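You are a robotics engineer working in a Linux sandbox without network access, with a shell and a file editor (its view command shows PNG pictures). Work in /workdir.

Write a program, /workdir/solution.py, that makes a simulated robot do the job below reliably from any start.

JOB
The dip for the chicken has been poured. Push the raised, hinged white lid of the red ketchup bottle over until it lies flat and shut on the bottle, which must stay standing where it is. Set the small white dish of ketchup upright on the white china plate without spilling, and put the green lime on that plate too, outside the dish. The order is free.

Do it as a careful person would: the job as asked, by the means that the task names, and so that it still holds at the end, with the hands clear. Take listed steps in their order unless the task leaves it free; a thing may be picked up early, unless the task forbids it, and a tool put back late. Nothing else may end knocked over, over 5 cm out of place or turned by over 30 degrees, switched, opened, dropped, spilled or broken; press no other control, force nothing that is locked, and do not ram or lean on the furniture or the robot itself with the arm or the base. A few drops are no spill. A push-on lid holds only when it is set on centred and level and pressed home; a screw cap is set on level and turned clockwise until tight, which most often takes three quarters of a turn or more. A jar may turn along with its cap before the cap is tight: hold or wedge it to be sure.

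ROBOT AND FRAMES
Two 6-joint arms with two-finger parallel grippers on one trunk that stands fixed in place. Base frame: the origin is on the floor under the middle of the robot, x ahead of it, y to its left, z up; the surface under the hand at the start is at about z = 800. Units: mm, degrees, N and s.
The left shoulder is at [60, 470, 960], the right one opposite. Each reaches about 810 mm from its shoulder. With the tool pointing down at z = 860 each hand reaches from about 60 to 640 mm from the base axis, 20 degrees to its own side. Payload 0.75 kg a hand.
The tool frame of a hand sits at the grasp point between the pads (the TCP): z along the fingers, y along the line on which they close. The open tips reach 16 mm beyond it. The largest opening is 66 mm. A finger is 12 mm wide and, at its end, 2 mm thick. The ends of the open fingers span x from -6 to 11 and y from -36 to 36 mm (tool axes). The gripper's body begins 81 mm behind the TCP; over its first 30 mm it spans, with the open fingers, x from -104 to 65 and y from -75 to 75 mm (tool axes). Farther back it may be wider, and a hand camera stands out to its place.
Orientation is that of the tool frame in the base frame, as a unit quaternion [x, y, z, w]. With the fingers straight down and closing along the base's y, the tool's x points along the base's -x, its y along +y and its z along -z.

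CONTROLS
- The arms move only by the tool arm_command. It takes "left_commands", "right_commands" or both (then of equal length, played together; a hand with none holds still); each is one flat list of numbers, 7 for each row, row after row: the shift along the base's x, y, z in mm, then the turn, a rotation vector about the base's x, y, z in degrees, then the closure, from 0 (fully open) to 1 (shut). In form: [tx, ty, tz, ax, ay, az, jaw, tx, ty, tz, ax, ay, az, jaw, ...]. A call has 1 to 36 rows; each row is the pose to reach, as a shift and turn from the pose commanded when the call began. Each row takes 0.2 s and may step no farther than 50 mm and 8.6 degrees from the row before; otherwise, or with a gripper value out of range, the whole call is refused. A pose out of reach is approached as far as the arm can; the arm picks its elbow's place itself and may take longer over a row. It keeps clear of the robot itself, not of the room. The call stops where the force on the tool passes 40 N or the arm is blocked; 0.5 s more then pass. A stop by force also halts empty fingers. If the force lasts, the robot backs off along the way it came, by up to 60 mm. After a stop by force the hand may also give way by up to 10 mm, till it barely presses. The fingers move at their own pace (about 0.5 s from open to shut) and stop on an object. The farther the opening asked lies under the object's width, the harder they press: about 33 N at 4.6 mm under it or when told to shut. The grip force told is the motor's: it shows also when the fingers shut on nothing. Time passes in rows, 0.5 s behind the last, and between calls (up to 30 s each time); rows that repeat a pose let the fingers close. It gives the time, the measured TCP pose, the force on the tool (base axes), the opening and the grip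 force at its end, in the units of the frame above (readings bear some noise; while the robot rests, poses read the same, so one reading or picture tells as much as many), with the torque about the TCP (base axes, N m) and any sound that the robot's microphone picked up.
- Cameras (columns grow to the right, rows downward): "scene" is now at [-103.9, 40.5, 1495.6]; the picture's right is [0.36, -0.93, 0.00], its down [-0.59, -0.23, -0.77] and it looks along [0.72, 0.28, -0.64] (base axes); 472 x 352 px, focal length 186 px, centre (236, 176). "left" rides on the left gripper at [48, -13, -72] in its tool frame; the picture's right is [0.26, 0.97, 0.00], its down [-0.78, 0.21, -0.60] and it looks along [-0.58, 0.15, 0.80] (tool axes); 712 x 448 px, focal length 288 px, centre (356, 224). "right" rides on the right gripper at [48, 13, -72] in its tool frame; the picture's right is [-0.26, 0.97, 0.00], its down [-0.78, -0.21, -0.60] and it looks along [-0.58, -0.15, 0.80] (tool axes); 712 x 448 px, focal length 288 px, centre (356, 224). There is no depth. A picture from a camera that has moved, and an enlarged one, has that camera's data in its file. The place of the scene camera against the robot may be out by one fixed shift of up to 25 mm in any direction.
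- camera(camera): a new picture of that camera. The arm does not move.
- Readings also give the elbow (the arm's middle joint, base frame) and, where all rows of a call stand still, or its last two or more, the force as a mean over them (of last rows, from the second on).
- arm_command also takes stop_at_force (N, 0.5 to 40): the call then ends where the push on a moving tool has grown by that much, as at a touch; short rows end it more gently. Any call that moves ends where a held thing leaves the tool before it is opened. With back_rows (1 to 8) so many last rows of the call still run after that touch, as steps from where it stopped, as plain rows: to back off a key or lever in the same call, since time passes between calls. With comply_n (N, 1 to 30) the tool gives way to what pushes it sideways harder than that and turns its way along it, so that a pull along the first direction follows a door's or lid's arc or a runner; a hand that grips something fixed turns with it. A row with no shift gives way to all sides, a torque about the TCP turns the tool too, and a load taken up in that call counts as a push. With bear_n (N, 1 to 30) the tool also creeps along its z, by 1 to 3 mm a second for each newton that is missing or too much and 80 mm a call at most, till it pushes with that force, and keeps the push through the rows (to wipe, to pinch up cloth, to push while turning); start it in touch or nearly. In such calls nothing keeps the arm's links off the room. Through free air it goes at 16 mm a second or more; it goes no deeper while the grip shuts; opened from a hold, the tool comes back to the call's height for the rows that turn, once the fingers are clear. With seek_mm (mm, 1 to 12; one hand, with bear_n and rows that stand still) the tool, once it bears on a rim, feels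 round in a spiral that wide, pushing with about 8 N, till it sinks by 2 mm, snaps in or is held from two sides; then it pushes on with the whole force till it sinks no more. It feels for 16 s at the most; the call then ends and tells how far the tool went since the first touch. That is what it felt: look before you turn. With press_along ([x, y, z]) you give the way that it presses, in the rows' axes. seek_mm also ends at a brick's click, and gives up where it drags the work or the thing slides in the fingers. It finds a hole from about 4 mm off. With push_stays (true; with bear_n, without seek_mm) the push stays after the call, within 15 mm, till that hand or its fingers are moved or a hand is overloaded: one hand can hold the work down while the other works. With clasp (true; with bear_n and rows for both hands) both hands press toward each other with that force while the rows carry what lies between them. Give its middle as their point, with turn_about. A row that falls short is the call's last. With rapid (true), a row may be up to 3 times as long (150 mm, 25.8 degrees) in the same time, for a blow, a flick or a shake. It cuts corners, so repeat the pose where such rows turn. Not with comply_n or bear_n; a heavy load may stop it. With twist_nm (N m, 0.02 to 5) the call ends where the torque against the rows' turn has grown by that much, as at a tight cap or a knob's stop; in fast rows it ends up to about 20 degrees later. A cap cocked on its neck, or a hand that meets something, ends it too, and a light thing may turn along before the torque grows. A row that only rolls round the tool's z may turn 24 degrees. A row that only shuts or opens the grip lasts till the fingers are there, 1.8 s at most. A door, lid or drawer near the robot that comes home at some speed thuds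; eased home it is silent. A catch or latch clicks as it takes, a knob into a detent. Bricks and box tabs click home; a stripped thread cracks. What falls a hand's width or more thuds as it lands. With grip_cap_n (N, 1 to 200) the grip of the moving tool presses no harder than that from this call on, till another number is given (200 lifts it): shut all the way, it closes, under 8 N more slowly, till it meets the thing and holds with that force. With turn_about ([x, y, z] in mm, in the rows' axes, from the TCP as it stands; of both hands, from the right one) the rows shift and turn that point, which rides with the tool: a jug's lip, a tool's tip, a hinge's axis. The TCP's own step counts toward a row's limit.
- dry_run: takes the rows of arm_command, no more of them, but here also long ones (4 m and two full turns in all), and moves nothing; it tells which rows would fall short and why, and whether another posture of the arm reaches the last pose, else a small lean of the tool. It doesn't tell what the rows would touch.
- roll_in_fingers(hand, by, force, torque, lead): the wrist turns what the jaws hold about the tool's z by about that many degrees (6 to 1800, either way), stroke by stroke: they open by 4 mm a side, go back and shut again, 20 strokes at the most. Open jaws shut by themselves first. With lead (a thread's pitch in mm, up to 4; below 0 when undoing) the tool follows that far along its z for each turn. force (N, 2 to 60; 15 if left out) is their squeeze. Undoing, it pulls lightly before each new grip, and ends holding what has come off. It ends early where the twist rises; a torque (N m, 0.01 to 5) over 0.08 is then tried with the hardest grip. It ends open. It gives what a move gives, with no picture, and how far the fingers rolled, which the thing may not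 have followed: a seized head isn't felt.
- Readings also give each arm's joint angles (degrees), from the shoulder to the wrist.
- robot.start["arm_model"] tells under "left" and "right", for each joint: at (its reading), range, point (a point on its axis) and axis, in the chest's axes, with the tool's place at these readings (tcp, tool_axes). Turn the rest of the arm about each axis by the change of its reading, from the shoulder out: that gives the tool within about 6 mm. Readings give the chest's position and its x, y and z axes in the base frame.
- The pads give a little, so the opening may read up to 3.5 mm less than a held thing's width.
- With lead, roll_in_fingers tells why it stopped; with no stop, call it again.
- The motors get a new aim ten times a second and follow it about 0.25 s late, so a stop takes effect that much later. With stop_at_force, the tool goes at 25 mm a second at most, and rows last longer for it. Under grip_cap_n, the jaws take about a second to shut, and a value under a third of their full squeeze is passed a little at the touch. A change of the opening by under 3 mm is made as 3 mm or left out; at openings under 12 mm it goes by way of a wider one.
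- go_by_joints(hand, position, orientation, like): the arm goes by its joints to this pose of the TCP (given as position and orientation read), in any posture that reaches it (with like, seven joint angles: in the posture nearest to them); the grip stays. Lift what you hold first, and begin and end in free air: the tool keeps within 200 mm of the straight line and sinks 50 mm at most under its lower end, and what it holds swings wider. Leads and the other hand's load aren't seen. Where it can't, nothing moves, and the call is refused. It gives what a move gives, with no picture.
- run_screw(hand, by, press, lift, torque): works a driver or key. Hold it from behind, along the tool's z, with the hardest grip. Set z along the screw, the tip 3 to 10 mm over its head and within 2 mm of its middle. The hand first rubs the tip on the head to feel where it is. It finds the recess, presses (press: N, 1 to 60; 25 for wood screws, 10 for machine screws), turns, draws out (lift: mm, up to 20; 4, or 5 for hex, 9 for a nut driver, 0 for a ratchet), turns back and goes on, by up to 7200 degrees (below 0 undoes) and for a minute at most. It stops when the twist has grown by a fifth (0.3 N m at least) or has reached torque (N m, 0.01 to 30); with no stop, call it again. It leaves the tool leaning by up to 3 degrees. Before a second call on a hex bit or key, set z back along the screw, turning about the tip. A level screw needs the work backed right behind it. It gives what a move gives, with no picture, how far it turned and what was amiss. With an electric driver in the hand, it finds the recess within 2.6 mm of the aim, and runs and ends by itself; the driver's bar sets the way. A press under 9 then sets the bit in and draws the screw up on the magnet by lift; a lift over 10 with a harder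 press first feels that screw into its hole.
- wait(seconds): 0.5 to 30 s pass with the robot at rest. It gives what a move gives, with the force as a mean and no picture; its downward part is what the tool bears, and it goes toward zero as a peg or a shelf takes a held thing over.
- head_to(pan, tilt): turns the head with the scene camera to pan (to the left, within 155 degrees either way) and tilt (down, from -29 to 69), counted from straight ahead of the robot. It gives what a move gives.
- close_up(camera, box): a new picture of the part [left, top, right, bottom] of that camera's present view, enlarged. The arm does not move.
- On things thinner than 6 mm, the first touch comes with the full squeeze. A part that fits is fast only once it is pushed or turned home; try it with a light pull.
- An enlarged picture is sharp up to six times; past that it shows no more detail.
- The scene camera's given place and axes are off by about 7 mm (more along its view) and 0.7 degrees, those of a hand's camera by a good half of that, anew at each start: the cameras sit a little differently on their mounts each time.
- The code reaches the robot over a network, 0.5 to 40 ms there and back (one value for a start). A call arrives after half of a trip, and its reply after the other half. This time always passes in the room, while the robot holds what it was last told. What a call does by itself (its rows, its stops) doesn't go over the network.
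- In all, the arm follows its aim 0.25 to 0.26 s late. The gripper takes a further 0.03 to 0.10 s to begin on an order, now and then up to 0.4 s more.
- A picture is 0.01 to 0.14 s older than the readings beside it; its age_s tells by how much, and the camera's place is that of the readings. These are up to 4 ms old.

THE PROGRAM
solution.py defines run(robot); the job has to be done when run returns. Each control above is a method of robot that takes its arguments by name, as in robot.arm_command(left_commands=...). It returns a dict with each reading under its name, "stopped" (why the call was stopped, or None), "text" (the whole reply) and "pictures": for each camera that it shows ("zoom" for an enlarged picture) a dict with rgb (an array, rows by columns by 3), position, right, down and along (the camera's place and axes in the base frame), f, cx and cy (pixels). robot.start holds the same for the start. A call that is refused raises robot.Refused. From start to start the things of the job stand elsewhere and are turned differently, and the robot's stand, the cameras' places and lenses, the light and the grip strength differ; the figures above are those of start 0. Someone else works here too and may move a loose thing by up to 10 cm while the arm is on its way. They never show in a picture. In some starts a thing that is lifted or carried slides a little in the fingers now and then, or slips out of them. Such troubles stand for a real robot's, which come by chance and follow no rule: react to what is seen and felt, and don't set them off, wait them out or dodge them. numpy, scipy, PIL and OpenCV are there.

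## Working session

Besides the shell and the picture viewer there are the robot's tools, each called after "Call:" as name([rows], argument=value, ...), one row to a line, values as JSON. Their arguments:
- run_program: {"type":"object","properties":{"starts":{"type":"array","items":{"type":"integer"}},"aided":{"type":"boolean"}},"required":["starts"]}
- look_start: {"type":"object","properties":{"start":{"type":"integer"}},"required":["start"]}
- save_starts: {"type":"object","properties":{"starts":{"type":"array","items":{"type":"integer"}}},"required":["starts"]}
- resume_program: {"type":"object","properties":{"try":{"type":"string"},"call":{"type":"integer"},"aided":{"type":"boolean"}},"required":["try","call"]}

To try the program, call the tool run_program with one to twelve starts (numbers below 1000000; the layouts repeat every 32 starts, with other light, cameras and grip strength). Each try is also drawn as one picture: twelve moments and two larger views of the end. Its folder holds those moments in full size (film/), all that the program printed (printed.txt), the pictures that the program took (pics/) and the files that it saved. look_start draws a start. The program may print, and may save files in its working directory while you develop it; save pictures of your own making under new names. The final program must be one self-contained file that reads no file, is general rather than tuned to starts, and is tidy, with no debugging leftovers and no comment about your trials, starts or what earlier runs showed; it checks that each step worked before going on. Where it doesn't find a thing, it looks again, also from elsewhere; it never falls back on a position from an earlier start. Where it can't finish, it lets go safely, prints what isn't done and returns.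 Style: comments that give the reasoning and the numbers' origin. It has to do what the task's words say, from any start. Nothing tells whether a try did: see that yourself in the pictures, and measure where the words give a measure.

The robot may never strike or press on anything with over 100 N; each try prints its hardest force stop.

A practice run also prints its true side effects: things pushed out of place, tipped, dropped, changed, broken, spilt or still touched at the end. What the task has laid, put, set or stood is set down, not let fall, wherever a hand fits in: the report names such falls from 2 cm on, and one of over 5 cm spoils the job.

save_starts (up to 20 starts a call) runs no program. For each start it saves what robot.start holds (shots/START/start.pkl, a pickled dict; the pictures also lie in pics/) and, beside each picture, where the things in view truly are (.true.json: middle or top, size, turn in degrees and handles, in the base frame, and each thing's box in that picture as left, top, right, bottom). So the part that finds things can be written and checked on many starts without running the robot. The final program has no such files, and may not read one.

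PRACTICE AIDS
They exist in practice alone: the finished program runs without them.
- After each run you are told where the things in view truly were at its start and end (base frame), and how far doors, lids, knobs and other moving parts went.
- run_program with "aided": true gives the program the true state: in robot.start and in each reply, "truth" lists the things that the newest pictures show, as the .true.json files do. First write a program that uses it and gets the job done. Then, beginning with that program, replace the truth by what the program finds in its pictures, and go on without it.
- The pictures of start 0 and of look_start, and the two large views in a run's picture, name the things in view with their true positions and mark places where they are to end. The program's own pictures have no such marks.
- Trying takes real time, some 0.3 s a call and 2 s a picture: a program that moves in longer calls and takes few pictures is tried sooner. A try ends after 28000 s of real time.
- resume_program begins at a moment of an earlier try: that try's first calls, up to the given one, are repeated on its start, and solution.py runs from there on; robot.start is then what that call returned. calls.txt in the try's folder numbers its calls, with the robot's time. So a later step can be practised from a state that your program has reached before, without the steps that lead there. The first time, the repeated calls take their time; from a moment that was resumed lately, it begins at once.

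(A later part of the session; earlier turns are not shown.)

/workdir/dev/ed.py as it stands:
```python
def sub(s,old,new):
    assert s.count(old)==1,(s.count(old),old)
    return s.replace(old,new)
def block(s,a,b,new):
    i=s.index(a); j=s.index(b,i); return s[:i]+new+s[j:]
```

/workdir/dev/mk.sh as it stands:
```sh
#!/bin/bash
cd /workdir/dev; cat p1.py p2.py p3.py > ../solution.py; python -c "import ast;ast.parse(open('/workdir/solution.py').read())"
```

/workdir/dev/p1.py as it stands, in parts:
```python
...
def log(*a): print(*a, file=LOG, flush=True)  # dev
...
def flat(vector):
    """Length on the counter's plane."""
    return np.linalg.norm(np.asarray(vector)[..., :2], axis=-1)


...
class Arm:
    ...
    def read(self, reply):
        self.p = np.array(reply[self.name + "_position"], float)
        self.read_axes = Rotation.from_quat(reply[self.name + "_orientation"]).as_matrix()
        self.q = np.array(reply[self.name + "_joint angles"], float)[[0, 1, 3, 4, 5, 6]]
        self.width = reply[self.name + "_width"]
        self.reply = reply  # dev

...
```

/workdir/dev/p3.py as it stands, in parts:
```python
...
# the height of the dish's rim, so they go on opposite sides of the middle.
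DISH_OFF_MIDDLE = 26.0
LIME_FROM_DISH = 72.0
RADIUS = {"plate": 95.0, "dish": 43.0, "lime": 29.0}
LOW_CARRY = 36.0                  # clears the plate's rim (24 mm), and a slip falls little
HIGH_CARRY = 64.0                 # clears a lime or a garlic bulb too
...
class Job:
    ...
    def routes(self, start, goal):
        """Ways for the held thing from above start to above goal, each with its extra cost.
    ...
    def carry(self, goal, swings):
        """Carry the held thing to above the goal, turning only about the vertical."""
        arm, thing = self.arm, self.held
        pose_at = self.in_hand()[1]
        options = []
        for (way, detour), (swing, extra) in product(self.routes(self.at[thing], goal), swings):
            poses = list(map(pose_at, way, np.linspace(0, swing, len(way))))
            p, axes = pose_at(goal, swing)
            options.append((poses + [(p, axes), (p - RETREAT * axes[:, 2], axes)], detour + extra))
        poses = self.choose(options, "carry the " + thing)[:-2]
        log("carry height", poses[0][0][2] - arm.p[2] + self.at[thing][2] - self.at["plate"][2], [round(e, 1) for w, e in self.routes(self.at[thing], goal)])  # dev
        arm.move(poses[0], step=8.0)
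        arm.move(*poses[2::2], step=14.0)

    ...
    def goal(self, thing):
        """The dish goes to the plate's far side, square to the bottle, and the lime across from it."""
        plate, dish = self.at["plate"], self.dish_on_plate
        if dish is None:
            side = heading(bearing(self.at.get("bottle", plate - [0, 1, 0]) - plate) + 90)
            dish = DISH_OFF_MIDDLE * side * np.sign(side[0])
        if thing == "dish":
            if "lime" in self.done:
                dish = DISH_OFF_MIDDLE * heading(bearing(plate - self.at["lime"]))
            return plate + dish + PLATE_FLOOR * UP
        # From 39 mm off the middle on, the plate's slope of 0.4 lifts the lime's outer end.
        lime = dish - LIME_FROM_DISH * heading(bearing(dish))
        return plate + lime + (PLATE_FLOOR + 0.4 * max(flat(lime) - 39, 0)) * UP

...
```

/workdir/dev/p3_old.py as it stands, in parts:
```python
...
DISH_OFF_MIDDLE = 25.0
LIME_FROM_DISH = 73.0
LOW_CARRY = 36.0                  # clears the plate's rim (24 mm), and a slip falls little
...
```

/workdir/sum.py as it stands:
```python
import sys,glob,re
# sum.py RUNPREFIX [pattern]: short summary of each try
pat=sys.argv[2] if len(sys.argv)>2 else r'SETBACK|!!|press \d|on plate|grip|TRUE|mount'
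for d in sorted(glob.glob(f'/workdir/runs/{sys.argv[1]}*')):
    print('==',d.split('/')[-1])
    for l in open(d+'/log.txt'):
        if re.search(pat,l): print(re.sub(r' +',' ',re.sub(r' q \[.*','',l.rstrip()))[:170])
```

```bash
cd /workdir/dev; python - <<'E'
from ed import *
s=open('p3.py').read()
s=sub(s,'DISH_OFF_MIDDLE = 26.0','DISH_OFF_MIDDLE = 24.0')
s=sub(s,'LIME_FROM_DISH = 72.0','LIME_FROM_DISH = 73.0')
s=sub(s,'LOW_CARRY = 36.0','LOW_CARRY = 40.0')
s=sub(s,"From 39 mm off the middle on, the plate's slope of 0.4 lifts the lime's outer end.","From 34 mm off the middle on, the plate's slope lifts the lime by its outer end.")
s=sub(s,"0.4 * max(flat(lime) - 39, 0)","0.5 * max(flat(lime) - 34, 0)")
s=sub(s,"[round(e, 1) for w, e in self.routes(self.at[thing], goal)])","np.array([e for w, e in self.routes(self.at[thing], goal)]))")
open('p3.py','w').write(s)
E
./mk.sh
```

```text
(no output)
```

Call:
run_program(starts=[100,101,102,103,104,105,106,107,108,109,110,111])

```text
start 100: the program ran to its end; ended at 145 s after 90 calls; force stops 0; side effects: none; picture: runs/021_start100/film.png
truly, at the start (base frame, mm): tomato ketchup bottle flip lid middle [431.0, -31.0, 1014.0], turned to 110.0 degrees (shut 0.0, open 150.0); dip dish middle [492.0, 319.0, 815.0], turned 97.0 degrees; serving plate middle [430.0, 149.0, 812.0], turned -90.0 degrees; lime middle [292.0, 292.0, 823.0], turned -94.0 degrees; tomato ketchup bottle middle [400.0, -31.0, 898.0], turned -90.0 degrees; skimmer middle [624.0, -305.0, 1054.0], turned 136.0 degrees; fried drumstick middle [615.0, -562.0, 936.0], turned -90.0 degrees; fried thigh middle [644.0, -495.0, 943.0], turned -90.0 degrees; left burner knob middle [575.0, -400.0, 858.0], turned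 to -0.0 degrees (shut 0.0, open 170.0); mesh colander middle [659.0, -552.0, 945.0], turned -90.0 degrees; long fried chicken piece middle [715.0, -386.0, 1072.0], turned -90.0 degrees; middle burner knob middle [567.0, -630.0, 858.0], turned to -0.0 degrees (shut 0.0, open 170.0); small fried chicken piece middle [692.0, -477.0, 944.0], turned -89.0 degrees; fried drumstick middle [681.0, -553.0, 938.0], turned -90.0 degrees; fried thigh middle [665.0, -611.0, 938.0], turned -90.0 degrees
truly, at the end (base frame, mm): tomato ketchup bottle flip lid middle [400.0, -31.0, 1000.0], turned to -0.0 degrees (shut 0.0, open 150.0); dip dish middle [460.0, 147.0, 822.0], turned 98.0 degrees; serving plate middle [430.0, 149.0, 812.0], turned -90.0 degrees; lime middle [388.0, 149.0, 835.0], turned -1.0 degrees; garlic bulb middle [540.0, 464.0, 826.0], turned -90.0 degrees; skimmer middle [624.0, -305.0, 1054.0], turned 136.0 degrees; fried drumstick middle [615.0, -562.0, 936.0], turned -90.0 degrees; fried thigh middle [644.0, -495.0, 943.0], turned -90.0 degrees; left burner knob middle [575.0, -400.0, 858.0], turned to -0.0 degrees (shut 0.0, open 170.0); onion middle [590.0, 539.0, 839.0], turned -90.0 degrees; mesh colander middle [659.0, -552.0, 945.0], turned -90.0 degrees; long fried chicken piece middle [715.0, -386.0, 1072.0], turned -90.0 degrees; middle burner knob middle [567.0, -630.0, 858.0], turned to -0.0 degrees (shut 0.0, open 170.0); small fried chicken piece middle [692.0, -477.0, 944.0], turned -89.0 degrees; fried drumstick middle [681.0, -553.0, 938.0], turned -90.0 degrees
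truly, parts that move: tomato ketchup bottle flip lid turns from 0 (shut) to 150 (open) degrees: 110 at the start, -0 to 110 on the way, -0 at the end; left burner knob turns from 0 (shut) to 170 (open) degrees: -0 at the start, -0 to -0 on the way, -0 at the end; middle burner knob turns from 0 (shut) to 170 (open) degrees: -0 at the start, -0 to -0 on the way, -0 at the end; top left unit drawer slides from 0 (shut) to 595 (open) mm: 0 at the start, 0 to 0 on the way, 0 at the end; red pressure pin slides from 0 (shut) to 7 (open) mm: -0 at the start, -0 to -0 on the way, -0 at the end; second left unit drawer slides from 0 (shut) to 595 (open) mm: 0 at the start, 0 to 0 on the way, 0 at the end

start 101: the program ran to its end; ended at 152 s after 85 calls; force stops 0; side effects: none; picture: runs/021_start101/film.png
truly, at the start (base frame, mm): tomato ketchup bottle flip lid middle [481.0, -52.0, 1014.0], turned to 110.0 degrees (shut 0.0, open 150.0); dip dish middle [324.0, 307.0, 815.0], turned -89.0 degrees; serving plate middle [495.0, 131.0, 812.0], turned 1.0 degrees; lime middle [348.0, 121.0, 823.0], turned 65.0 degrees; tomato ketchup bottle middle [450.0, -52.0, 898.0], turned -90.0 degrees; middle burner knob middle [617.0, -630.0, 858.0], turned to -0.0 degrees (shut 0.0, open 170.0); fried drumstick middle [665.0, -562.0, 936.0], turned -90.0 degrees
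truly, at the end (base frame, mm): tomato ketchup bottle flip lid middle [450.0, -52.0, 1000.0], turned to -0.0 degrees (shut 0.0, open 150.0); dip dish middle [521.0, 124.0, 821.0], turned -133.0 degrees; serving plate middle [495.0, 131.0, 812.0], turned 1.0 degrees; lime middle [456.0, 147.0, 832.0], turned -4.0 degrees; garlic bulb middle [590.0, 443.0, 826.0], turned -90.0 degrees; middle burner knob middle [617.0, -630.0, 858.0], turned to -0.0 degrees (shut 0.0, open 170.0); fried drumstick middle [665.0, -562.0, 936.0], turned -90.0 degrees; onion middle [640.0, 518.0, 839.0], turned -90.0 degrees
truly, parts that move: tomato ketchup bottle flip lid turns from 0 (shut) to 150 (open) degrees: 110 at the start, -0 to 110 on the way, -0 at the end; middle burner knob turns from 0 (shut) to 170 (open) degrees: -0 at the start, -0 to -0 on the way, -0 at the end; top left unit drawer slides from 0 (shut) to 595 (open) mm: 0 at the start, 0 to 0 on the way, 0 at the end; red pressure pin slides from 0 (shut) to 7 (open) mm: -0 at the start, -0 to -0 on the way, -0 at the end; left burner knob turns from 0 (shut) to 170 (open) degrees: -0 at the start, -0 to -0 on the way, -0 at the end; second left unit drawer slides from 0 (shut) to 595 (open) mm: 0 at the start, 0 to 0 on the way, 0 at the end

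start 102: the program ran to its end; ended at 139 s after 85 calls; force stops 0; side effects: none; picture: runs/021_start102/film.png
truly, at the start (base frame, mm): tomato ketchup bottle flip lid middle [481.0, -75.0, 1014.0], turned to 110.0 degrees (shut 0.0, open 150.0); dip dish middle [436.0, 310.0, 815.0], turned -169.0 degrees; serving plate middle [480.0, 105.0, 812.0], turned -90.0 degrees; lime middle [319.0, 142.0, 823.0], turned 21.0 degrees; tomato ketchup bottle middle [450.0, -75.0, 898.0], turned -90.0 degrees
truly, at the end (base frame, mm): tomato ketchup bottle flip lid middle [450.0, -75.0, 1000.0], turned to -0.0 degrees (shut 0.0, open 150.0); dip dish middle [505.0, 101.0, 821.0], turned 131.0 degrees; serving plate middle [480.0, 105.0, 812.0], turned -90.0 degrees; lime middle [435.0, 112.0, 838.0], turned -1.0 degrees; garlic bulb middle [590.0, 420.0, 826.0], turned -90.0 degrees; onion middle [640.0, 495.0, 839.0], turned -90.0 degrees
truly, parts that move: tomato ketchup bottle flip lid turns from 0 (shut) to 150 (open) degrees: 110 at the start, -0 to 110 on the way, -0 at the end; top left unit drawer slides from 0 (shut) to 595 (open) mm: 0 at the start, 0 to 0 on the way, 0 at the end; red pressure pin slides from 0 (shut) to 7 (open) mm: -0 at the start, -0 to -0 on the way, -0 at the end; left burner knob turns from 0 (shut) to 170 (open) degrees: -0 at the start, -0 to -0 on the way, -0 at the end; second left unit drawer slides from 0 (shut) to 595 (open) mm: 0 at the start, 0 to 0 on the way, 0 at the end

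start 103: the program ran to its end; ended at 140 s after 81 calls; force stops 0; side effects: none; picture: runs/021_start103/film.png
truly, at the start (base frame, mm): tomato ketchup bottle flip lid middle [481.0, 27.0, 1014.0], turned to 110.0 degrees (shut 0.0, open 150.0); dip dish middle [354.0, 429.0, 815.0], turned 64.0 degrees; serving plate middle [480.0, 207.0, 812.0], turned -90.0 degrees; lime middle [458.0, 386.0, 823.0], turned -119.0 degrees; skimmer middle [674.0, -355.0, 1054.0], turned 136.0 degrees; tomato ketchup bottle middle [450.0, 27.0, 898.0], turned -90.0 degrees; left burner knob middle [625.0, -450.0, 858.0], turned to -0.0 degrees (shut 0.0, open 170.0); fried drumstick middle [665.0, -612.0, 936.0], turned -90.0 degrees
truly, at the end (base frame, mm): tomato ketchup bottle flip lid middle [450.0, 27.0, 1000.0], turned to -0.0 degrees (shut 0.0, open 150.0); dip dish middle [503.0, 207.0, 821.0], turned 3.0 degrees; serving plate middle [480.0, 207.0, 812.0], turned -90.0 degrees; lime middle [435.0, 200.0, 836.0], turned -175.0 degrees; garlic bulb middle [590.0, 522.0, 826.0], turned -90.0 degrees; skimmer middle [674.0, -355.0, 1054.0], turned 136.0 degrees; left burner knob middle [625.0, -450.0, 858.0], turned to -0.0 degrees (shut 0.0, open 170.0); fried drumstick middle [665.0, -612.0, 936.0], turned -90.0 degrees
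truly, parts that move: tomato ketchup bottle flip lid turns from 0 (shut) to 150 (open) degrees: 110 at the start, -0 to 110 on the way, -0 at the end; left burner knob turns from 0 (shut) to 170 (open) degrees: -0 at the start, -0 to -0 on the way, -0 at the end; top left unit drawer slides from 0 (shut) to 595 (open) mm: 0 at the start, 0 to 0 on the way, 0 at the end; second left unit drawer slides from 0 (shut) to 595 (open) mm: 0 at the start, 0 to 0 on the way, 0 at the end

start 104: the program ran to its end; ended at 135 s after 86 calls; force stops 0; side effects: none; picture: runs/021_start104/film.png
truly, at the start (base frame, mm): tomato ketchup bottle flip lid middle [431.0, 1.0, 1014.0], turned to 110.0 degrees (shut 0.0, open 150.0); dip dish middle [307.0, 430.0, 815.0], turned -22.0 degrees; serving plate middle [430.0, 181.0, 812.0], turned -90.0 degrees; lime middle [404.0, 330.0, 823.0], turned 178.0 degrees; fried drumstick middle [615.0, -512.0, 936.0], turned -90.0 degrees; tomato ketchup bottle middle [400.0, 1.0, 898.0], turned -90.0 degrees; fried thigh middle [644.0, -445.0, 943.0], turned -90.0 degrees; skimmer middle [624.0, -255.0, 1054.0], turned 136.0 degrees; middle burner knob middle [567.0, -580.0, 858.0], turned to -0.0 degrees (shut 0.0, open 170.0); mesh colander middle [659.0, -502.0, 945.0], turned -90.0 degrees; left burner knob middle [575.0, -350.0, 858.0], turned to -0.0 degrees (shut 0.0, open 170.0); fried thigh middle [665.0, -561.0, 938.0], turned -90.0 degrees; fried drumstick middle [681.0, -503.0, 938.0], turned -90.0 degrees; long fried chicken piece middle [715.0, -336.0, 1072.0], turned -90.0 degrees; small fried chicken piece middle [692.0, -427.0, 944.0], turned -89.0 degrees
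truly, at the end (base frame, mm): tomato ketchup bottle flip lid middle [400.0, 1.0, 1000.0], turned to -0.0 degrees (shut 0.0, open 150.0); dip dish middle [458.0, 181.0, 821.0], turned -20.0 degrees; serving plate middle [430.0, 181.0, 812.0], turned -90.0 degrees; lime middle [390.0, 176.0, 831.0], turned -173.0 degrees; garlic bulb middle [540.0, 496.0, 826.0], turned -90.0 degrees; fried drumstick middle [615.0, -512.0, 936.0], turned -90.0 degrees; fried thigh middle [644.0, -445.0, 943.0], turned -90.0 degrees; skimmer middle [624.0, -255.0, 1054.0], turned 136.0 degrees; middle burner knob middle [567.0, -580.0, 858.0], turned to -0.0 degrees (shut 0.0, open 170.0); mesh colander middle [659.0, -502.0, 945.0], turned -90.0 degrees; left burner knob middle [575.0, -350.0, 858.0], turned to -0.0 degrees (shut 0.0, open 170.0); onion middle [590.0, 571.0, 839.0], turned -90.0 degrees; fried thigh middle [665.0, -561.0, 938.0], turned -90.0 degrees; fried drumstick middle [681.0, -503.0, 938.0], turned -90.0 degrees; long fried chicken piece middle [715.0, -336.0, 1072.0], turned -90.0 degrees; small fried chicken piece middle [692.0, -427.0, 944.0], turned -89.0 degrees
truly, parts that move: tomato ketchup bottle flip lid turns from 0 (shut) to 150 (open) degrees: 110 at the start, -0 to 110 on the way, -0 at the end; middle burner knob turns from 0 (shut) to 170 (open) degrees: -0 at the start, -0 to -0 on the way, -0 at the end; left burner knob turns from 0 (shut) to 170 (open) degrees: -0 at the start, -0 to -0 on the way, -0 at the end; top left unit drawer slides from 0 (shut) to 595 (open) mm: 0 at the start, 0 to 0 on the way, 0 at the end; second left unit drawer slides from 0 (shut) to 595 (open) mm: 0 at the start, 0 to 0 on the way, 0 at the end

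start 105: the program ran to its end; ended at 133 s after 81 calls; force stops 0; side effects: none; picture: runs/021_start105/film.png
truly, at the start (base frame, mm): tomato ketchup bottle flip lid middle [381.0, -15.0, 1014.0], turned to 110.0 degrees (shut 0.0, open 150.0); dip dish middle [331.0, 357.0, 815.0], turned 68.0 degrees; serving plate middle [284.0, 164.0, 812.0], turned -104.0 degrees; lime middle [233.0, 375.0, 823.0], turned -173.0 degrees; fried drumstick middle [565.0, -512.0, 936.0], turned -90.0 degrees; garlic bulb middle [490.0, 480.0, 826.0], turned -90.0 degrees; fried thigh middle [594.0, -445.0, 943.0], turned -90.0 degrees; skimmer middle [574.0, -255.0, 1054.0], turned 136.0 degrees; onion middle [540.0, 555.0, 839.0], turned -90.0 degrees; mesh colander middle [609.0, -502.0, 945.0], turned -90.0 degrees; middle burner knob middle [517.0, -580.0, 858.0], turned to -0.0 degrees (shut 0.0, open 170.0); left burner knob middle [525.0, -350.0, 858.0], turned to -0.0 degrees (shut 0.0, open 170.0); fried thigh middle [615.0, -561.0, 938.0], turned -90.0 degrees; long fried chicken piece middle [665.0, -336.0, 1072.0], turned -90.0 degrees; fried drumstick middle [631.0, -503.0, 938.0], turned -90.0 degrees; small fried chicken piece middle [642.0, -427.0, 944.0], turned -89.0 degrees
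truly, at the end (base frame, mm): tomato ketchup bottle flip lid middle [350.0, -15.0, 1000.0], turned to -0.0 degrees (shut 0.0, open 150.0); dip dish middle [309.0, 174.0, 821.0], turned 69.0 degrees; serving plate middle [284.0, 164.0, 812.0], turned -104.0 degrees; lime middle [247.0, 147.0, 832.0], turned -150.0 degrees; garlic bulb middle [490.0, 480.0, 826.0], turned -90.0 degrees; fried drumstick middle [565.0, -512.0, 936.0], turned -90.0 degrees; fried thigh middle [594.0, -445.0, 943.0], turned -90.0 degrees; skimmer middle [574.0, -255.0, 1054.0], turned 136.0 degrees; mesh colander middle [609.0, -502.0, 945.0], turned -90.0 degrees; middle burner knob middle [517.0, -580.0, 858.0], turned to -0.0 degrees (shut 0.0, open 170.0); onion middle [540.0, 555.0, 839.0], turned -90.0 degrees; left burner knob middle [525.0, -350.0, 858.0], turned to -0.0 degrees (shut 0.0, open 170.0); long fried chicken piece middle [665.0, -336.0, 1072.0], turned -90.0 degrees; fried thigh middle [615.0, -561.0, 938.0], turned -90.0 degrees; fried drumstick middle [631.0, -503.0, 938.0], turned -90.0 degrees; small fried chicken piece middle [642.0, -427.0, 944.0], turned -89.0 degrees
truly, parts that move: tomato ketchup bottle flip lid turns from 0 (shut) to 150 (open) degrees: 110 at the start, -0 to 110 on the way, -0 at the end; middle burner knob turns from 0 (shut) to 170 (open) degrees: -0 at the start, -0 to -0 on the way, -0 at the end; left burner knob turns from 0 (shut) to 170 (open) degrees: -0 at the start, -0 to -0 on the way, -0 at the end

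start 106: the program ran to its end; ended at 142 s after 91 calls; force stops 0; side effects: none; picture: runs/021_start106/film.png
truly, at the start (base frame, mm): tomato ketchup bottle flip lid middle [430.0, -101.0, 1014.0], turned to 110.0 degrees (shut 0.0, open 150.0); dip dish middle [351.0, 259.0, 815.0], turned 58.0 degrees; serving plate middle [430.0, 79.0, 812.0], turned -90.0 degrees; lime middle [263.0, 162.0, 823.0], turned -178.0 degrees; tomato ketchup bottle middle [400.0, -101.0, 898.0], turned -90.0 degrees
truly, at the end (base frame, mm): tomato ketchup bottle flip lid middle [400.0, -101.0, 1000.0], turned to -0.0 degrees (shut 0.0, open 150.0); dip dish middle [457.0, 74.0, 821.0], turned 62.0 degrees; serving plate middle [430.0, 79.0, 812.0], turned -90.0 degrees; lime middle [388.0, 85.0, 834.0], turned 175.0 degrees; garlic bulb middle [540.0, 394.0, 826.0], turned -90.0 degrees; skimmer middle [624.0, -355.0, 1054.0], turned 136.0 degrees; onion middle [590.0, 469.0, 839.0], turned -90.0 degrees; left burner knob middle [575.0, -450.0, 858.0], turned to -0.0 degrees (shut 0.0, open 170.0); fried drumstick middle [615.0, -612.0, 936.0], turned -90.0 degrees; fried thigh middle [644.0, -545.0, 943.0], turned -90.0 degrees; long fried chicken piece middle [715.0, -436.0, 1072.0], turned -90.0 degrees
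truly, parts that move: tomato ketchup bottle flip lid turns from 0 (shut) to 150 (open) degrees: 110 at the start, -0 to 110 on the way, -0 at the end; left burner knob turns from 0 (shut) to 170 (open) degrees: -0 at the start, -0 to -0 on the way, -0 at the end; top left unit drawer slides from 0 (shut) to 595 (open) mm: 0 at the start, 0 to 0 on the way, 0 at the end; second left unit drawer slides from 0 (shut) to 595 (open) mm: 0 at the start, 0 to 0 on the way, 0 at the end

start 107: the program ran to its end; ended at 139 s after 85 calls; force stops 0; side effects: none; picture: runs/021_start107/film.png
truly, at the start (base frame, mm): tomato ketchup bottle flip lid middle [431.0, -51.0, 1014.0], turned to 110.0 degrees (shut 0.0, open 150.0); dip dish middle [417.0, 372.0, 815.0], turned 51.0 degrees; serving plate middle [436.0, 101.0, 812.0], turned -89.0 degrees; lime middle [287.0, 166.0, 823.0], turned -58.0 degrees; skimmer middle [624.0, -355.0, 1054.0], turned 136.0 degrees; left burner knob middle [575.0, -450.0, 858.0], turned to -0.0 degrees (shut 0.0, open 170.0); fried drumstick middle [615.0, -612.0, 936.0], turned -90.0 degrees; tomato ketchup bottle middle [400.0, -51.0, 898.0], turned -90.0 degrees; fried thigh middle [644.0, -545.0, 943.0], turned -90.0 degrees; long fried chicken piece middle [715.0, -436.0, 1072.0], turned -90.0 degrees; mesh colander middle [659.0, -602.0, 945.0], turned -90.0 degrees; small fried chicken piece middle [692.0, -527.0, 944.0], turned -89.0 degrees
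truly, at the end (base frame, mm): tomato ketchup bottle flip lid middle [400.0, -51.0, 1000.0], turned to -0.0 degrees (shut 0.0, open 150.0); dip dish middle [463.0, 97.0, 821.0], turned 52.0 degrees; serving plate middle [436.0, 101.0, 812.0], turned -89.0 degrees; lime middle [393.0, 106.0, 836.0], turned -9.0 degrees; garlic bulb middle [540.0, 444.0, 826.0], turned -90.0 degrees; skimmer middle [624.0, -355.0, 1054.0], turned 136.0 degrees; left burner knob middle [575.0, -450.0, 858.0], turned to -0.0 degrees (shut 0.0, open 170.0); fried drumstick middle [615.0, -612.0, 936.0], turned -90.0 degrees; fried thigh middle [644.0, -545.0, 943.0], turned -90.0 degrees; onion middle [590.0, 519.0, 839.0], turned -90.0 degrees; long fried chicken piece middle [715.0, -436.0, 1072.0], turned -90.0 degrees; mesh colander middle [659.0, -602.0, 945.0], turned -90.0 degrees; small fried chicken piece middle [692.0, -527.0, 944.0], turned -89.0 degrees
truly, parts that move: tomato ketchup bottle flip lid turns from 0 (shut) to 150 (open) degrees: 110 at the start, -0 to 110 on the way, -0 at the end; left burner knob turns from 0 (shut) to 170 (open) degrees: -0 at the start, -0 to -0 on the way, -0 at the end; top left unit drawer slides from 0 (shut) to 595 (open) mm: 0 at the start, 0 to 0 on the way, 0 at the end; second left unit drawer slides from 0 (shut) to 595 (open) mm: 0 at the start, 0 to 0 on the way, 0 at the end

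start 108: the program ran to its end; ended at 153 s after 99 calls; force stops 0; side effects: none; picture: runs/021_start108/film.png
truly, at the start (base frame, mm): tomato ketchup bottle flip lid middle [440.0, -10.0, 1014.0], turned to 110.0 degrees (shut 0.0, open 150.0); dip dish middle [453.0, 428.0, 815.0], turned -20.0 degrees; serving plate middle [439.0, 170.0, 812.0], turned -90.0 degrees; lime middle [319.0, 322.0, 823.0], turned -153.0 degrees; skimmer middle [674.0, -355.0, 1054.0], turned 136.0 degrees; tomato ketchup bottle middle [409.0, -10.0, 898.0], turned -90.0 degrees; left burner knob middle [625.0, -450.0, 858.0], turned to -0.0 degrees (shut 0.0, open 170.0); fried drumstick middle [665.0, -612.0, 936.0], turned -90.0 degrees
truly, at the end (base frame, mm): tomato ketchup bottle flip lid middle [409.0, -10.0, 1000.0], turned to -0.0 degrees (shut 0.0, open 150.0); dip dish middle [465.0, 164.0, 821.0], turned -95.0 degrees; serving plate middle [439.0, 170.0, 812.0], turned -90.0 degrees; lime middle [397.0, 177.0, 834.0], turned 174.0 degrees; garlic bulb middle [549.0, 485.0, 826.0], turned -90.0 degrees; skimmer middle [674.0, -355.0, 1054.0], turned 136.0 degrees; onion middle [599.0, 560.0, 839.0], turned -90.0 degrees; left burner knob middle [625.0, -450.0, 858.0], turned to -0.0 degrees (shut 0.0, open 170.0)
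truly, parts that move: tomato ketchup bottle flip lid turns from 0 (shut) to 150 (open) degrees: 110 at the start, -0 to 110 on the way, -0 at the end; left burner knob turns from 0 (shut) to 170 (open) degrees: -0 at the start, -0 to -0 on the way, -0 at the end; top left unit drawer slides from 0 (shut) to 595 (open) mm: 0 at the start, 0 to 0 on the way, 0 at the end; red pressure pin slides from 0 (shut) to 7 (open) mm: -0 at the start, -0 to -0 on the way, -0 at the end; second left unit drawer slides from 0 (shut) to 595 (open) mm: 0 at the start, 0 to 0 on the way, 0 at the end
serve: the arm was stopped: stopped in row 5 (left hand): the held thing left the tool; the commanded pose is now the measured one
serve: the dish has slipped out of the fingers

start 109: the program ran to its end; ended at 138 s after 84 calls; force stops 0; side effects: none; picture: runs/021_start109/film.png
truly, at the start (base frame, mm): tomato ketchup bottle flip lid middle [381.0, -7.0, 1014.0], turned to 110.0 degrees (shut 0.0, open 150.0); dip dish middle [252.0, 406.0, 815.0], turned -168.0 degrees; serving plate middle [363.0, 183.0, 812.0], turned 89.0 degrees; lime middle [223.0, 286.0, 823.0], turned -84.0 degrees; garlic bulb middle [490.0, 488.0, 826.0], turned -90.0 degrees; skimmer middle [574.0, -305.0, 1054.0], turned 136.0 degrees; fried drumstick middle [565.0, -562.0, 936.0], turned -90.0 degrees; fried thigh middle [594.0, -495.0, 943.0], turned -90.0 degrees; onion middle [540.0, 563.0, 839.0], turned -90.0 degrees; left burner knob middle [525.0, -400.0, 858.0], turned to -0.0 degrees (shut 0.0, open 170.0); long fried chicken piece middle [665.0, -386.0, 1072.0], turned -90.0 degrees; mesh colander middle [609.0, -552.0, 945.0], turned -90.0 degrees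; small fried chicken piece middle [642.0, -477.0, 944.0], turned -89.0 degrees; middle burner knob middle [517.0, -630.0, 858.0], turned to -0.0 degrees (shut 0.0, open 170.0); fried drumstick middle [631.0, -553.0, 938.0], turned -90.0 degrees; fried thigh middle [615.0, -611.0, 938.0], turned -90.0 degrees
truly, at the end (base frame, mm): tomato ketchup bottle flip lid middle [350.0, -7.0, 1000.0], turned to -0.0 degrees (shut 0.0, open 150.0); dip dish middle [389.0, 186.0, 821.0], turned -165.0 degrees; serving plate middle [363.0, 183.0, 812.0], turned 89.0 degrees; lime middle [319.0, 177.0, 837.0], turned -2.0 degrees; skimmer middle [574.0, -305.0, 1054.0], turned 136.0 degrees; garlic bulb middle [490.0, 488.0, 826.0], turned -90.0 degrees; fried drumstick middle [565.0, -562.0, 936.0], turned -90.0 degrees; fried thigh middle [594.0, -495.0, 943.0], turned -90.0 degrees; long fried chicken piece middle [665.0, -386.0, 1072.0], turned -90.0 degrees; left burner knob middle [525.0, -400.0, 858.0], turned to -0.0 degrees (shut 0.0, open 170.0); mesh colander middle [609.0, -552.0, 945.0], turned -90.0 degrees; onion middle [540.0, 563.0, 839.0], turned -90.0 degrees; small fried chicken piece middle [642.0, -477.0, 944.0], turned -89.0 degrees; middle burner knob middle [517.0, -630.0, 858.0], turned to -0.0 degrees (shut 0.0, open 170.0); fried drumstick middle [631.0, -553.0, 938.0], turned -90.0 degrees; fried thigh middle [615.0, -611.0, 938.0], turned -90.0 degrees
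truly, parts that move: tomato ketchup bottle flip lid turns from 0 (shut) to 150 (open) degrees: 110 at the start, -0 to 110 on the way, -0 at the end; left burner knob turns from 0 (shut) to 170 (open) degrees: -0 at the start, -0 to -0 on the way, -0 at the end; middle burner knob turns from 0 (shut) to 170 (open) degrees: -0 at the start, -0 to -0 on the way, -0 at the end

start 110: the program ran to its end; ended at 153 s after 98 calls; force stops 0; side effects: none; picture: runs/021_start110/film.png
truly, at the start (base frame, mm): tomato ketchup bottle flip lid middle [431.0, 51.0, 1014.0], turned to 110.0 degrees (shut 0.0, open 150.0); dip dish middle [396.0, 424.0, 815.0], turned -179.0 degrees; serving plate middle [411.0, 226.0, 812.0], turned 83.0 degrees; lime middle [274.0, 467.0, 823.0], turned -158.0 degrees; fried drumstick middle [615.0, -512.0, 936.0], turned -90.0 degrees; fried thigh middle [644.0, -445.0, 943.0], turned -90.0 degrees; skimmer middle [624.0, -255.0, 1054.0], turned 136.0 degrees; middle burner knob middle [567.0, -580.0, 858.0], turned to -0.0 degrees (shut 0.0, open 170.0); mesh colander middle [659.0, -502.0, 945.0], turned -90.0 degrees; tomato ketchup bottle middle [400.0, 51.0, 898.0], turned -90.0 degrees; left burner knob middle [575.0, -350.0, 858.0], turned to -0.0 degrees (shut 0.0, open 170.0); fried thigh middle [665.0, -561.0, 938.0], turned -90.0 degrees; fried drumstick middle [681.0, -503.0, 938.0], turned -90.0 degrees; long fried chicken piece middle [715.0, -336.0, 1072.0], turned -90.0 degrees; small fried chicken piece middle [692.0, -427.0, 944.0], turned -89.0 degrees
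truly, at the end (base frame, mm): tomato ketchup bottle flip lid middle [400.0, 51.0, 1000.0], turned to -0.0 degrees (shut 0.0, open 150.0); dip dish middle [436.0, 223.0, 821.0], turned 161.0 degrees; serving plate middle [411.0, 225.0, 812.0], turned 83.0 degrees; lime middle [369.0, 227.0, 832.0], turned 179.0 degrees; fried drumstick middle [615.0, -512.0, 936.0], turned -90.0 degrees; garlic bulb middle [540.0, 546.0, 826.0], turned -90.0 degrees; fried thigh middle [644.0, -445.0, 943.0], turned -90.0 degrees; skimmer middle [624.0, -255.0, 1054.0], turned 136.0 degrees; middle burner knob middle [567.0, -580.0, 858.0], turned to -0.0 degrees (shut 0.0, open 170.0); tomato ketchup bottle middle [400.0, 51.0, 898.0], turned -90.0 degrees; mesh colander middle [659.0, -502.0, 945.0], turned -90.0 degrees; left burner knob middle [575.0, -350.0, 858.0], turned to -0.0 degrees (shut 0.0, open 170.0); fried thigh middle [665.0, -561.0, 938.0], turned -90.0 degrees; fried drumstick middle [681.0, -503.0, 938.0], turned -90.0 degrees; long fried chicken piece middle [715.0, -336.0, 1072.0], turned -90.0 degrees; small fried chicken piece middle [692.0, -427.0, 944.0], turned -89.0 degrees
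truly, parts that move: tomato ketchup bottle flip lid turns from 0 (shut) to 150 (open) degrees: 110 at the start, -0 to 110 on the way, -0 at the end; middle burner knob turns from 0 (shut) to 170 (open) degrees: -0 at the start, -0 to -0 on the way, -0 at the end; left burner knob turns from 0 (shut) to 170 (open) degrees: -0 at the start, -0 to -0 on the way, -0 at the end; top left unit drawer slides from 0 (shut) to 595 (open) mm: 0 at the start, 0 to 0 on the way, 0 at the end; second left unit drawer slides from 0 (shut) to 595 (open) mm: 0 at the start, 0 to 0 on the way, 0 at the end
serve: the arm was stopped: stopped in row 8 (left hand): the held thing left the tool; the commanded pose is now the measured one
serve: the dish has slipped out of the fingers

start 111: the program ran to its end; ended at 132 s after 83 calls; force stops 0; side effects: none; picture: runs/021_start111/film.png
truly, at the start (base frame, mm): tomato ketchup bottle flip lid middle [439.0, -10.0, 1014.0], turned to 110.0 degrees (shut 0.0, open 150.0); dip dish middle [452.0, 454.0, 815.0], turned -73.0 degrees; serving plate middle [438.0, 170.0, 812.0], turned -90.0 degrees; lime middle [342.0, 379.0, 823.0], turned 27.0 degrees; tomato ketchup bottle middle [408.0, -10.0, 898.0], turned -90.0 degrees; skimmer middle [674.0, -355.0, 1054.0], turned 136.0 degrees; left burner knob middle [625.0, -450.0, 858.0], turned to -0.0 degrees (shut 0.0, open 170.0); fried drumstick middle [665.0, -612.0, 936.0], turned -90.0 degrees
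truly, at the end (base frame, mm): tomato ketchup bottle flip lid middle [408.0, -10.0, 1000.0], turned to -0.0 degrees (shut 0.0, open 150.0); dip dish middle [466.0, 162.0, 822.0], turned -149.0 degrees; serving plate middle [438.0, 170.0, 812.0], turned -90.0 degrees; lime middle [397.0, 182.0, 836.0], turned -10.0 degrees; garlic bulb middle [548.0, 485.0, 826.0], turned -90.0 degrees; skimmer middle [674.0, -355.0, 1054.0], turned 136.0 degrees; onion middle [598.0, 560.0, 839.0], turned -90.0 degrees; left burner knob middle [625.0, -450.0, 858.0], turned to -0.0 degrees (shut 0.0, open 170.0)
truly, parts that move: tomato ketchup bottle flip lid turns from 0 (shut) to 150 (open) degrees: 110 at the start, -0 to 110 on the way, -0 at the end; left burner knob turns from 0 (shut) to 170 (open) degrees: -0 at the start, -0 to -0 on the way, -0 at the end; top left unit drawer slides from 0 (shut) to 595 (open) mm: 0 at the start, 0 to 0 on the way, 0 at the end; red pressure pin slides from 0 (shut) to 7 (open) mm: -0 at the start, -0 to -0 on the way, -0 at the end; second left unit drawer slides from 0 (shut) to 595 (open) mm: 0 at the start, 0 to 0 on the way, 0 at the end
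```

```bash
cd /workdir; python sum.py 021 'SETBACK|!!.*(thud|reach)|FAILED|lime on plate' | cut -c1-120
```

```text
== 021_start100
lime on plate [-41.7 5.1 14.6] 72.91851162593183
== 021_start101
lime on plate [-39.2 15.1 7.4] 69.74972804060758
== 021_start102
lime on plate [-45.4 9. 16.7] 70.93178082873546
== 021_start103
lime on plate [-46.1 -1.2 8.4] 69.8948195513407
== 021_start104
lime on plate [-40.8 -2.8 0.9] 70.32309307984937
== 021_start105
lime on plate [-39.1 -16.8 4.6] 70.33511114677991
== 021_start106
lime on plate [-42.6 7.6 6.8] 71.06789556115683
== 021_start107
lime on plate [-43.2 6.8 15.3] 72.11254149550501
== 021_start108
SETBACK serve the arm was stopped: stopped in row 5 (left hand): the held thing left the tool; the commanded pose is now
SETBACK serve the dish has slipped out of the fingers
lime on plate [-43.5 5.8 5.9] 70.56150281744425
== 021_start109
lime on plate [-44.8 -1.2 17.3] 71.62663318156675
== 021_start110
SETBACK serve the arm was stopped: stopped in row 8 (left hand): the held thing left the tool; the commanded pose is now
SETBACK serve the dish has slipped out of the fingers
lime on plate [-41.8 0.9 -0.1] 66.63823573577626
== 021_start111
lime on plate [-41.4 11.6 14.6] 73.21623082891905
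```

```bash
cd /workdir; cat > slips.py <<'E'
import glob,re,sys
for d in sorted(sum([glob.glob(f'runs/{p}*') for p in sys.argv[1:]],[])):
    out=[]
    for l in open(d+'/log.txt'):
        m=re.match(r'grip 0.0 -> (\S+) (\S+)',l)
        if m: out.append(f'\n    G{m[1]}/{m[2]}')
        m=re.match(r'(dish|lime) in hand \[(.*?)\]',l)
        if m: out.append(','.join('%.0f'%float(x) for x in m[2].split()))
        m=re.search(r'!!.*?stopped in row (\d+).*left the tool',l)
        if m: out.append('SLIP row '+m[1])
    print(d[5:],' '.join(out).replace('\n   ',' |'))
E
python slips.py 019 020 021 | cut -c1-230
```

```text
019_start39  | G3.0/32.9 -2,-32,46 -2,-32,47 -2,-32,47 -2,-32,48  | G44.1/14.4 -2,-1,29 -2,-0,30 -2,-0,30 -3,0,32
019_start41  | G2.0/33.1 -0,-31,47 SLIP row 13  | G3.1/32.8 2,-30,45 SLIP row 3  | G44.5/14.5 5,0,26 5,0,26 4,0,25 5,2,27 5,2,27 5,0,26 5,1,25 5,0,25 4,0,25 4,1,23 4,1,23 4,0,23 5,-0,23 5,1,23  | G2.0/33.0 -0,29,41 0,28,38 0,26,37
019_start43  | G3.1/32.1 2,-32,45 2,-32,45 2,-32,44 2,-32,45  | G44.8/14.2 0,-2,29 0,-0,30 0,-1,29 1,-2,29
019_start46  | G3.5/32.8 0,-30,44 0,-30,43 0,-30,43 0,-30,43  | G44.4/14.5 -3,1,31 -3,0,31 -2,1,31 -2,1,31
019_start47  | G2.2/33.5 1,31,44 1,32,45 1,30,44 2,28,41  | G44.0/15.0 -1,-2,32 -1,-1,32 -1,-1,31 -1,-0,32
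019_start48  | G3.6/25.5 1,31,46 1,33,48 2,31,49 1,32,47  | G44.0/14.1 1,1,30 0,-0,29 1,0,30 1,-0,29
019_start49  | G3.0/32.3 -0,-31,48 -0,-31,49 0,-29,45 -0,-30,45  | G44.8/13.1 -0,-1,30 0,0,30 0,0,30 0,0,30
019_start50  | G2.3/21.3 -0,-32,44 -1,-32,50 -0,-31,48 0,-31,46  | G44.3/13.9 -2,-1,30 -2,-2,30 -2,-2,30 -2,-1,30
020_start20  | G2.5/24.0 1,-31,43 SLIP row 5  | G3.2/23.9 1,-32,45 SLIP row 5  | G3.6/23.9 -0,-32,45 -0,-31,45 -0,-31,45 -0,-32,44  | G44.3/14.4 0,-1,29 1,-1,32 -0,-1,32 1,-1,32
020_start21  | G2.0/33.6 -2,30,43 -2,29,43 -2,30,44 -1,30,42  | G44.2/13.5 1,-1,31 0,1,36 1,0,36 1,0,38
020_start25  | G3.4/33.4 1,-31,44 0,-31,44 1,-30,43 0,-31,44  | G44.1/14.0 0,-2,31 0,-1,32 0,-1,32 0,1,34
020_start28  | G3.5/33.0 0,29,44 1,29,44 1,29,43 2,29,42  | G44.5/13.9 -1,-1,31 -2,-2,31 -2,-2,30 -2,1,35
020_start41  | G3.5/33.3 -0,-31,47 1,-32,49 1,-32,49 1,-33,48  | G44.5/14.2 -1,0,31 -1,1,31 -1,1,31 -1,1,31
020_start54  | G3.5/21.5 -1,-32,44 -2,-31,42 -1,-31,42 -1,-31,42  | G44.1/13.3 -0,-2,31 -1,-2,31 -1,-2,31 -0,-1,32
020_start55  | G3.5/33.3 -0,30,44 SLIP row 5  | G3.2/32.9 -1,30,44 -1,30,46 -0,30,47 -1,29,43  | G44.2/14.3 -1,0,30 -2,1,31 -2,2,32 -1,1,31
020_start58  | G3.2/21.0 0,28,44 -1,29,44 -1,30,46 -0,29,43  | G44.4/13.4 -1,-1,30 -1,-2,30 -1,-2,30 -1,-1,31
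020_start61  | G3.6/27.4 0,-30,44 0,-29,47 0,-29,47 1,-30,47  | G44.1/14.3 2,-1,30 2,1,32 2,1,32 3,1,35
021_start100  | G3.2/32.4 -0,-32,45 -1,-32,46 -0,-32,45 -1,-32,45  | G44.6/14.9 -1,-1,30 -2,-2,30 -2,-2,30 -1,-2,30
021_start101  | G2.2/22.2 1,30,45 1,29,44 1,29,44 1,32,48  | G44.0/12.9 0,-1,32 -1,-2,32 -0,-2,31 -0,-2,30
021_start102  | G3.4/33.3 -1,30,44 -1,29,44 -0,30,46 -0,29,43  | G44.4/14.3 -2,-1,31 -1,-1,30 -2,-0,32 -1,-1,31
021_start103  | G2.2/25.4 -2,31,45 -3,32,46 -3,34,50 -3,31,45  | G44.7/13.9 -1,1,29 -1,2,30 -1,2,30 -1,1,30
021_start104  | G2.3/32.9 -2,-32,45 -2,-31,45 -2,-32,45 -2,-32,45  | G44.7/14.4 -2,-0,32 -2,1,34 -2,-0,33 -2,0,33
021_start105  | G3.4/33.1 -0,-31,46 -0,-31,46 -0,-31,46 -0,-31,46  | G44.5/14.8 -0,1,29 0,1,31 0,1,30 0,1,31
021_start106  | G2.5/26.6 -3,-31,47 -1,-29,54 -1,-28,53 -1,-29,52  | G44.0/15.0 -2,0,31 -2,0,31 -2,-0,31 -2,0,30
021_start107  | G2.4/20.6 -2,-32,46 -2,-32,46 -2,-32,46 -2,-33,46  | G45.1/13.2 -1,-1,29 -1,-2,29 -1,-2,29 -1,-2,29
021_start108  | G3.6/32.4 -0,29,44 SLIP row 5  | G3.6/33.3 -0,29,44 0,28,44 0,29,46 1,28,44  | G44.2/14.0 -2,0,31 -1,3,33 -2,0,32 -2,0,32
021_start109  | G2.0/33.2 -1,-31,45 -1,-31,44 -1,-31,46 -0,-32,45  | G44.5/14.1 1,-2,31 -0,-1,32 -0,0,33 0,1,32
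021_start110  | G3.6/32.0 2,-31,45 SLIP row 8  | G3.4/32.0 2,-33,46 2,-32,44 2,-31,43 2,-32,43  | G44.2/15.0 -2,0,31 -3,2,33 -3,2,33 -2,2,33
021_start111  | G3.3/33.3 0,30,45 -0,30,44 -0,29,43 0,29,43  | G44.6/14.4 -1,-1,30 -1,-2,30 -2,-2,30 -1,-2,30
```

```bash
cd /workdir; cat > moved.py <<'E'
import glob,re,sys,numpy as np
for d in sorted(sum([glob.glob(f'runs/{p}*') for p in sys.argv[1:]],[])):
    S={};out=[];worst={}
    for l in open(d+'/log.txt'):
        m=re.match(r'survey (\w+) \[(.*?)\] (\S+)',l)
        if m: S[m[1]]=np.array(m[2].split(),float); worst['s'+m[1][0]]=float(m[3])
        m=re.match(r'see (\w+) #(\d+) \[(.*?)\] (\d+) (\d+)',l)
        if m:
            k='bottle' if m[1]=='cap' else m[1]; x=np.array(m[3].split(),float)[:3]
            if k in S: out.append(f'{k} {np.linalg.norm((x-S.pop(k))[:2]):.0f}')
            worst[m[1]]=min(worst.get(m[1],9),round(int(m[4])/max(int(m[5]),1),2))
    print(d[5:],' '.join(out),' '.join(f'{k}{v}' for k,v in worst.items()))
E
python moved.py 017 018 019 020 021
```

```text
017_start19 plate 22 bottle 16 dish 22 lime 21 sp0.96 sd0.93 sl0.82 sb0.99 plate0.89 cap0.7 dish0.45 lime0.9
017_start27 plate 17 bottle 15 dish 21 lime 13 sp0.94 sd0.8 sl0.94 sb0.96 plate1.0 cap0.82 dish0.58 lime0.91
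017_start3 plate 16 bottle 4 dish 2 lime 2 sp0.97 sd0.87 sl0.86 sb0.97 plate0.82 cap0.68 dish0.46 lime0.79
017_start4 plate 15 bottle 14 dish 11 lime 15 sp0.97 sd0.87 sl0.94 sb0.95 plate0.79 cap0.36 dish0.8 lime0.7
017_start5 plate 10 bottle 5 dish 13 lime 6 sp0.98 sd0.96 sl0.87 sb0.98 plate0.93 cap0.62 dish0.83 lime0.89
017_start8 plate 17 bottle 7 dish 4 lime 9 sp0.98 sd0.9 sl0.9 sb0.95 plate0.79 cap0.12 dish0.67 lime0.94
018_start32 plate 11 bottle 15 dish 12 lime 11 sp0.98 sd0.93 sl0.84 sb0.99 plate0.9 cap0.55 dish0.79 lime0.81
018_start36 plate 31 bottle 9 dish 19 lime 6 sp0.97 sd0.91 sl0.96 sb0.97 plate0.84 cap0.65 dish0.82 lime0.75
018_start38 plate 37 bottle 29 dish 21 lime 21 sp0.94 sd0.92 sl0.86 sb0.99 plate0.95 cap0.54 dish0.64 lime0.76
018_start39 plate 16 bottle 24 dish 31 lime 27 sp0.98 sd0.91 sl0.91 sb0.97 plate0.97 cap0.43 dish0.79 lime0.89
018_start40 plate 7 bottle 21 dish 18 lime 16 sp0.98 sd0.94 sl0.92 sb0.98 plate0.67 cap0.69 dish0.66 lime0.87
018_start59 plate 6 bottle 3 dish 4 lime 8 sp0.97 sd0.85 sl0.92 sb0.97 plate0.89 cap0.74 dish0.64 lime0.83
019_start39 plate 16 bottle 23 dish 33 lime 29 sp0.98 sd0.91 sl0.91 sb0.97 plate0.67 cap0.77 dish0.78 lime0.9
019_start41 plate 22 bottle 22 dish 16 lime 18 plate 80 plate 64 plate 67 plate 76 plate 35 plate 37 plate 37 sp0.89 sd0.96 sl0.96 sb0.96 plate0.38 cap0.86 dish0.32 lime0.82
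019_start43 plate 20 bottle 24 dish 30 lime 15 sp0.96 sd0.88 sl0.95 sb0.96 plate0.93 cap0.78 dish0.84 lime0.75
019_start46 plate 22 bottle 17 dish 31 lime 30 sp0.98 sd0.89 sl0.91 sb0.97 plate0.95 cap0.81 dish0.79 lime0.85
019_start47 plate 24 bottle 18 dish 23 lime 16 sp0.95 sd0.88 sl0.84 sb0.96 plate0.82 cap0.82 dish0.56 lime0.72
019_start48 plate 31 bottle 26 dish 30 lime 23 sp0.97 sd0.94 sl0.91 sb0.95 plate0.88 cap0.79 dish0.59 lime0.87
019_start49 plate 4 bottle 14 dish 5 lime 10 sp0.97 sd0.88 sl0.91 sb0.97 plate0.89 cap0.64 dish0.73 lime0.7
019_start50 plate 18 bottle 20 dish 24 lime 13 sp0.97 sd0.79 sl0.94 sb0.97 plate0.89 cap0.87 dish0.7 lime0.7
020_start20 plate 11 bottle 17 dish 15 lime 17 sp0.96 sd0.91 sl0.96 sb0.89 plate0.98 cap0.77 dish0.92 lime0.76
020_start21 plate 30 bottle 17 dish 26 lime 23 sp0.92 sd0.89 sl0.94 sb0.92 plate0.94 cap0.8 dish0.68 lime0.72
020_start25 plate 22 bottle 26 dish 20 lime 23 sp0.95 sd0.84 sl0.88 sb0.97 plate0.89 cap0.86 dish0.88 lime0.71
020_start28 plate 27 bottle 25 dish 19 lime 17 sp0.95 sd0.86 sl0.88 sb0.96 plate0.86 cap0.82 dish0.71 lime0.81
020_start41 plate 22 bottle 22 dish 15 lime 9 sp0.96 sd0.96 sl0.97 sb0.96 plate0.95 cap0.85 dish0.54 lime0.89
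020_start54 plate 15 bottle 20 dish 29 lime 17 sp0.97 sd0.87 sl0.9 sb0.98 plate0.89 cap0.76 dish0.59 lime0.73
020_start55 plate 4 bottle 4 dish 12 lime 8 sp0.99 sd0.91 sl0.96 sb0.96 plate0.94 cap0.8 dish0.73 lime0.85
020_start58 plate 9 bottle 12 dish 14 lime 10 sp0.97 sd0.87 sl0.9 sb0.98 plate0.9 cap0.77 dish0.72 lime0.72
020_start61 plate 6 bottle 14 dish 10 lime 7 sp0.98 sd0.92 sl0.97 sb0.97 plate0.92 cap0.78 dish0.87 lime0.68
021_start100 plate 27 bottle 21 dish 37 lime 16 sp0.98 sd0.94 sl0.95 sb0.98 plate0.92 cap0.77 dish0.87 lime0.71
021_start101 plate 13 bottle 12 dish 7 lime 8 sp0.97 sd0.93 sl0.9 sb0.98 plate0.91 cap0.88 dish0.77 lime0.92
021_start102 plate 32 bottle 21 dish 21 lime 18 sp0.93 sd0.91 sl0.86 sb0.98 plate0.96 cap0.75 dish0.72 lime0.81
021_start103 plate 21 bottle 13 dish 27 lime 23 sp0.94 sd0.79 sl0.93 sb0.96 plate0.96 cap0.8 dish0.75 lime0.8
021_start104 plate 6 bottle 28 lime 27 dish 17 sp0.98 sd0.87 sl0.84 sb0.94 plate0.92 cap0.87 lime0.84 dish0.91
021_start105 plate 14 bottle 10 dish 8 lime 3 sp0.97 sd0.96 sl0.94 sb0.95 plate0.97 cap0.81 dish0.84 lime0.88
021_start106 plate 20 bottle 22 dish 26 lime 22 sp0.94 sd0.93 sl0.94 sb0.96 plate0.92 cap0.7 dish0.81 lime0.88
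021_start107 plate 17 bottle 20 dish 17 lime 12 sp0.96 sd0.88 sl0.96 sb0.96 plate0.93 cap0.8 dish0.94 lime0.75
021_start108 plate 27 bottle 30 dish 31 lime 25 sp0.96 sd0.87 sl0.89 sb0.97 plate0.95 cap0.8 dish0.72 lime0.81
021_start109 plate 23 bottle 15 dish 2 lime 15 sp0.98 sd0.95 sl0.97 sb0.96 plate0.97 cap0.76 dish0.85 lime0.79
021_start110 plate 8 bottle 7 dish 6 lime 6 sp0.99 sd0.92 sl0.96 sb0.98 plate0.93 cap0.8 dish0.51 lime0.83
021_start111 plate 18 bottle 12 dish 14 lime 16 sp0.98 sd0.76 sl0.88 sb0.95 plate0.94 cap0.83 dish0.75 lime0.75
```

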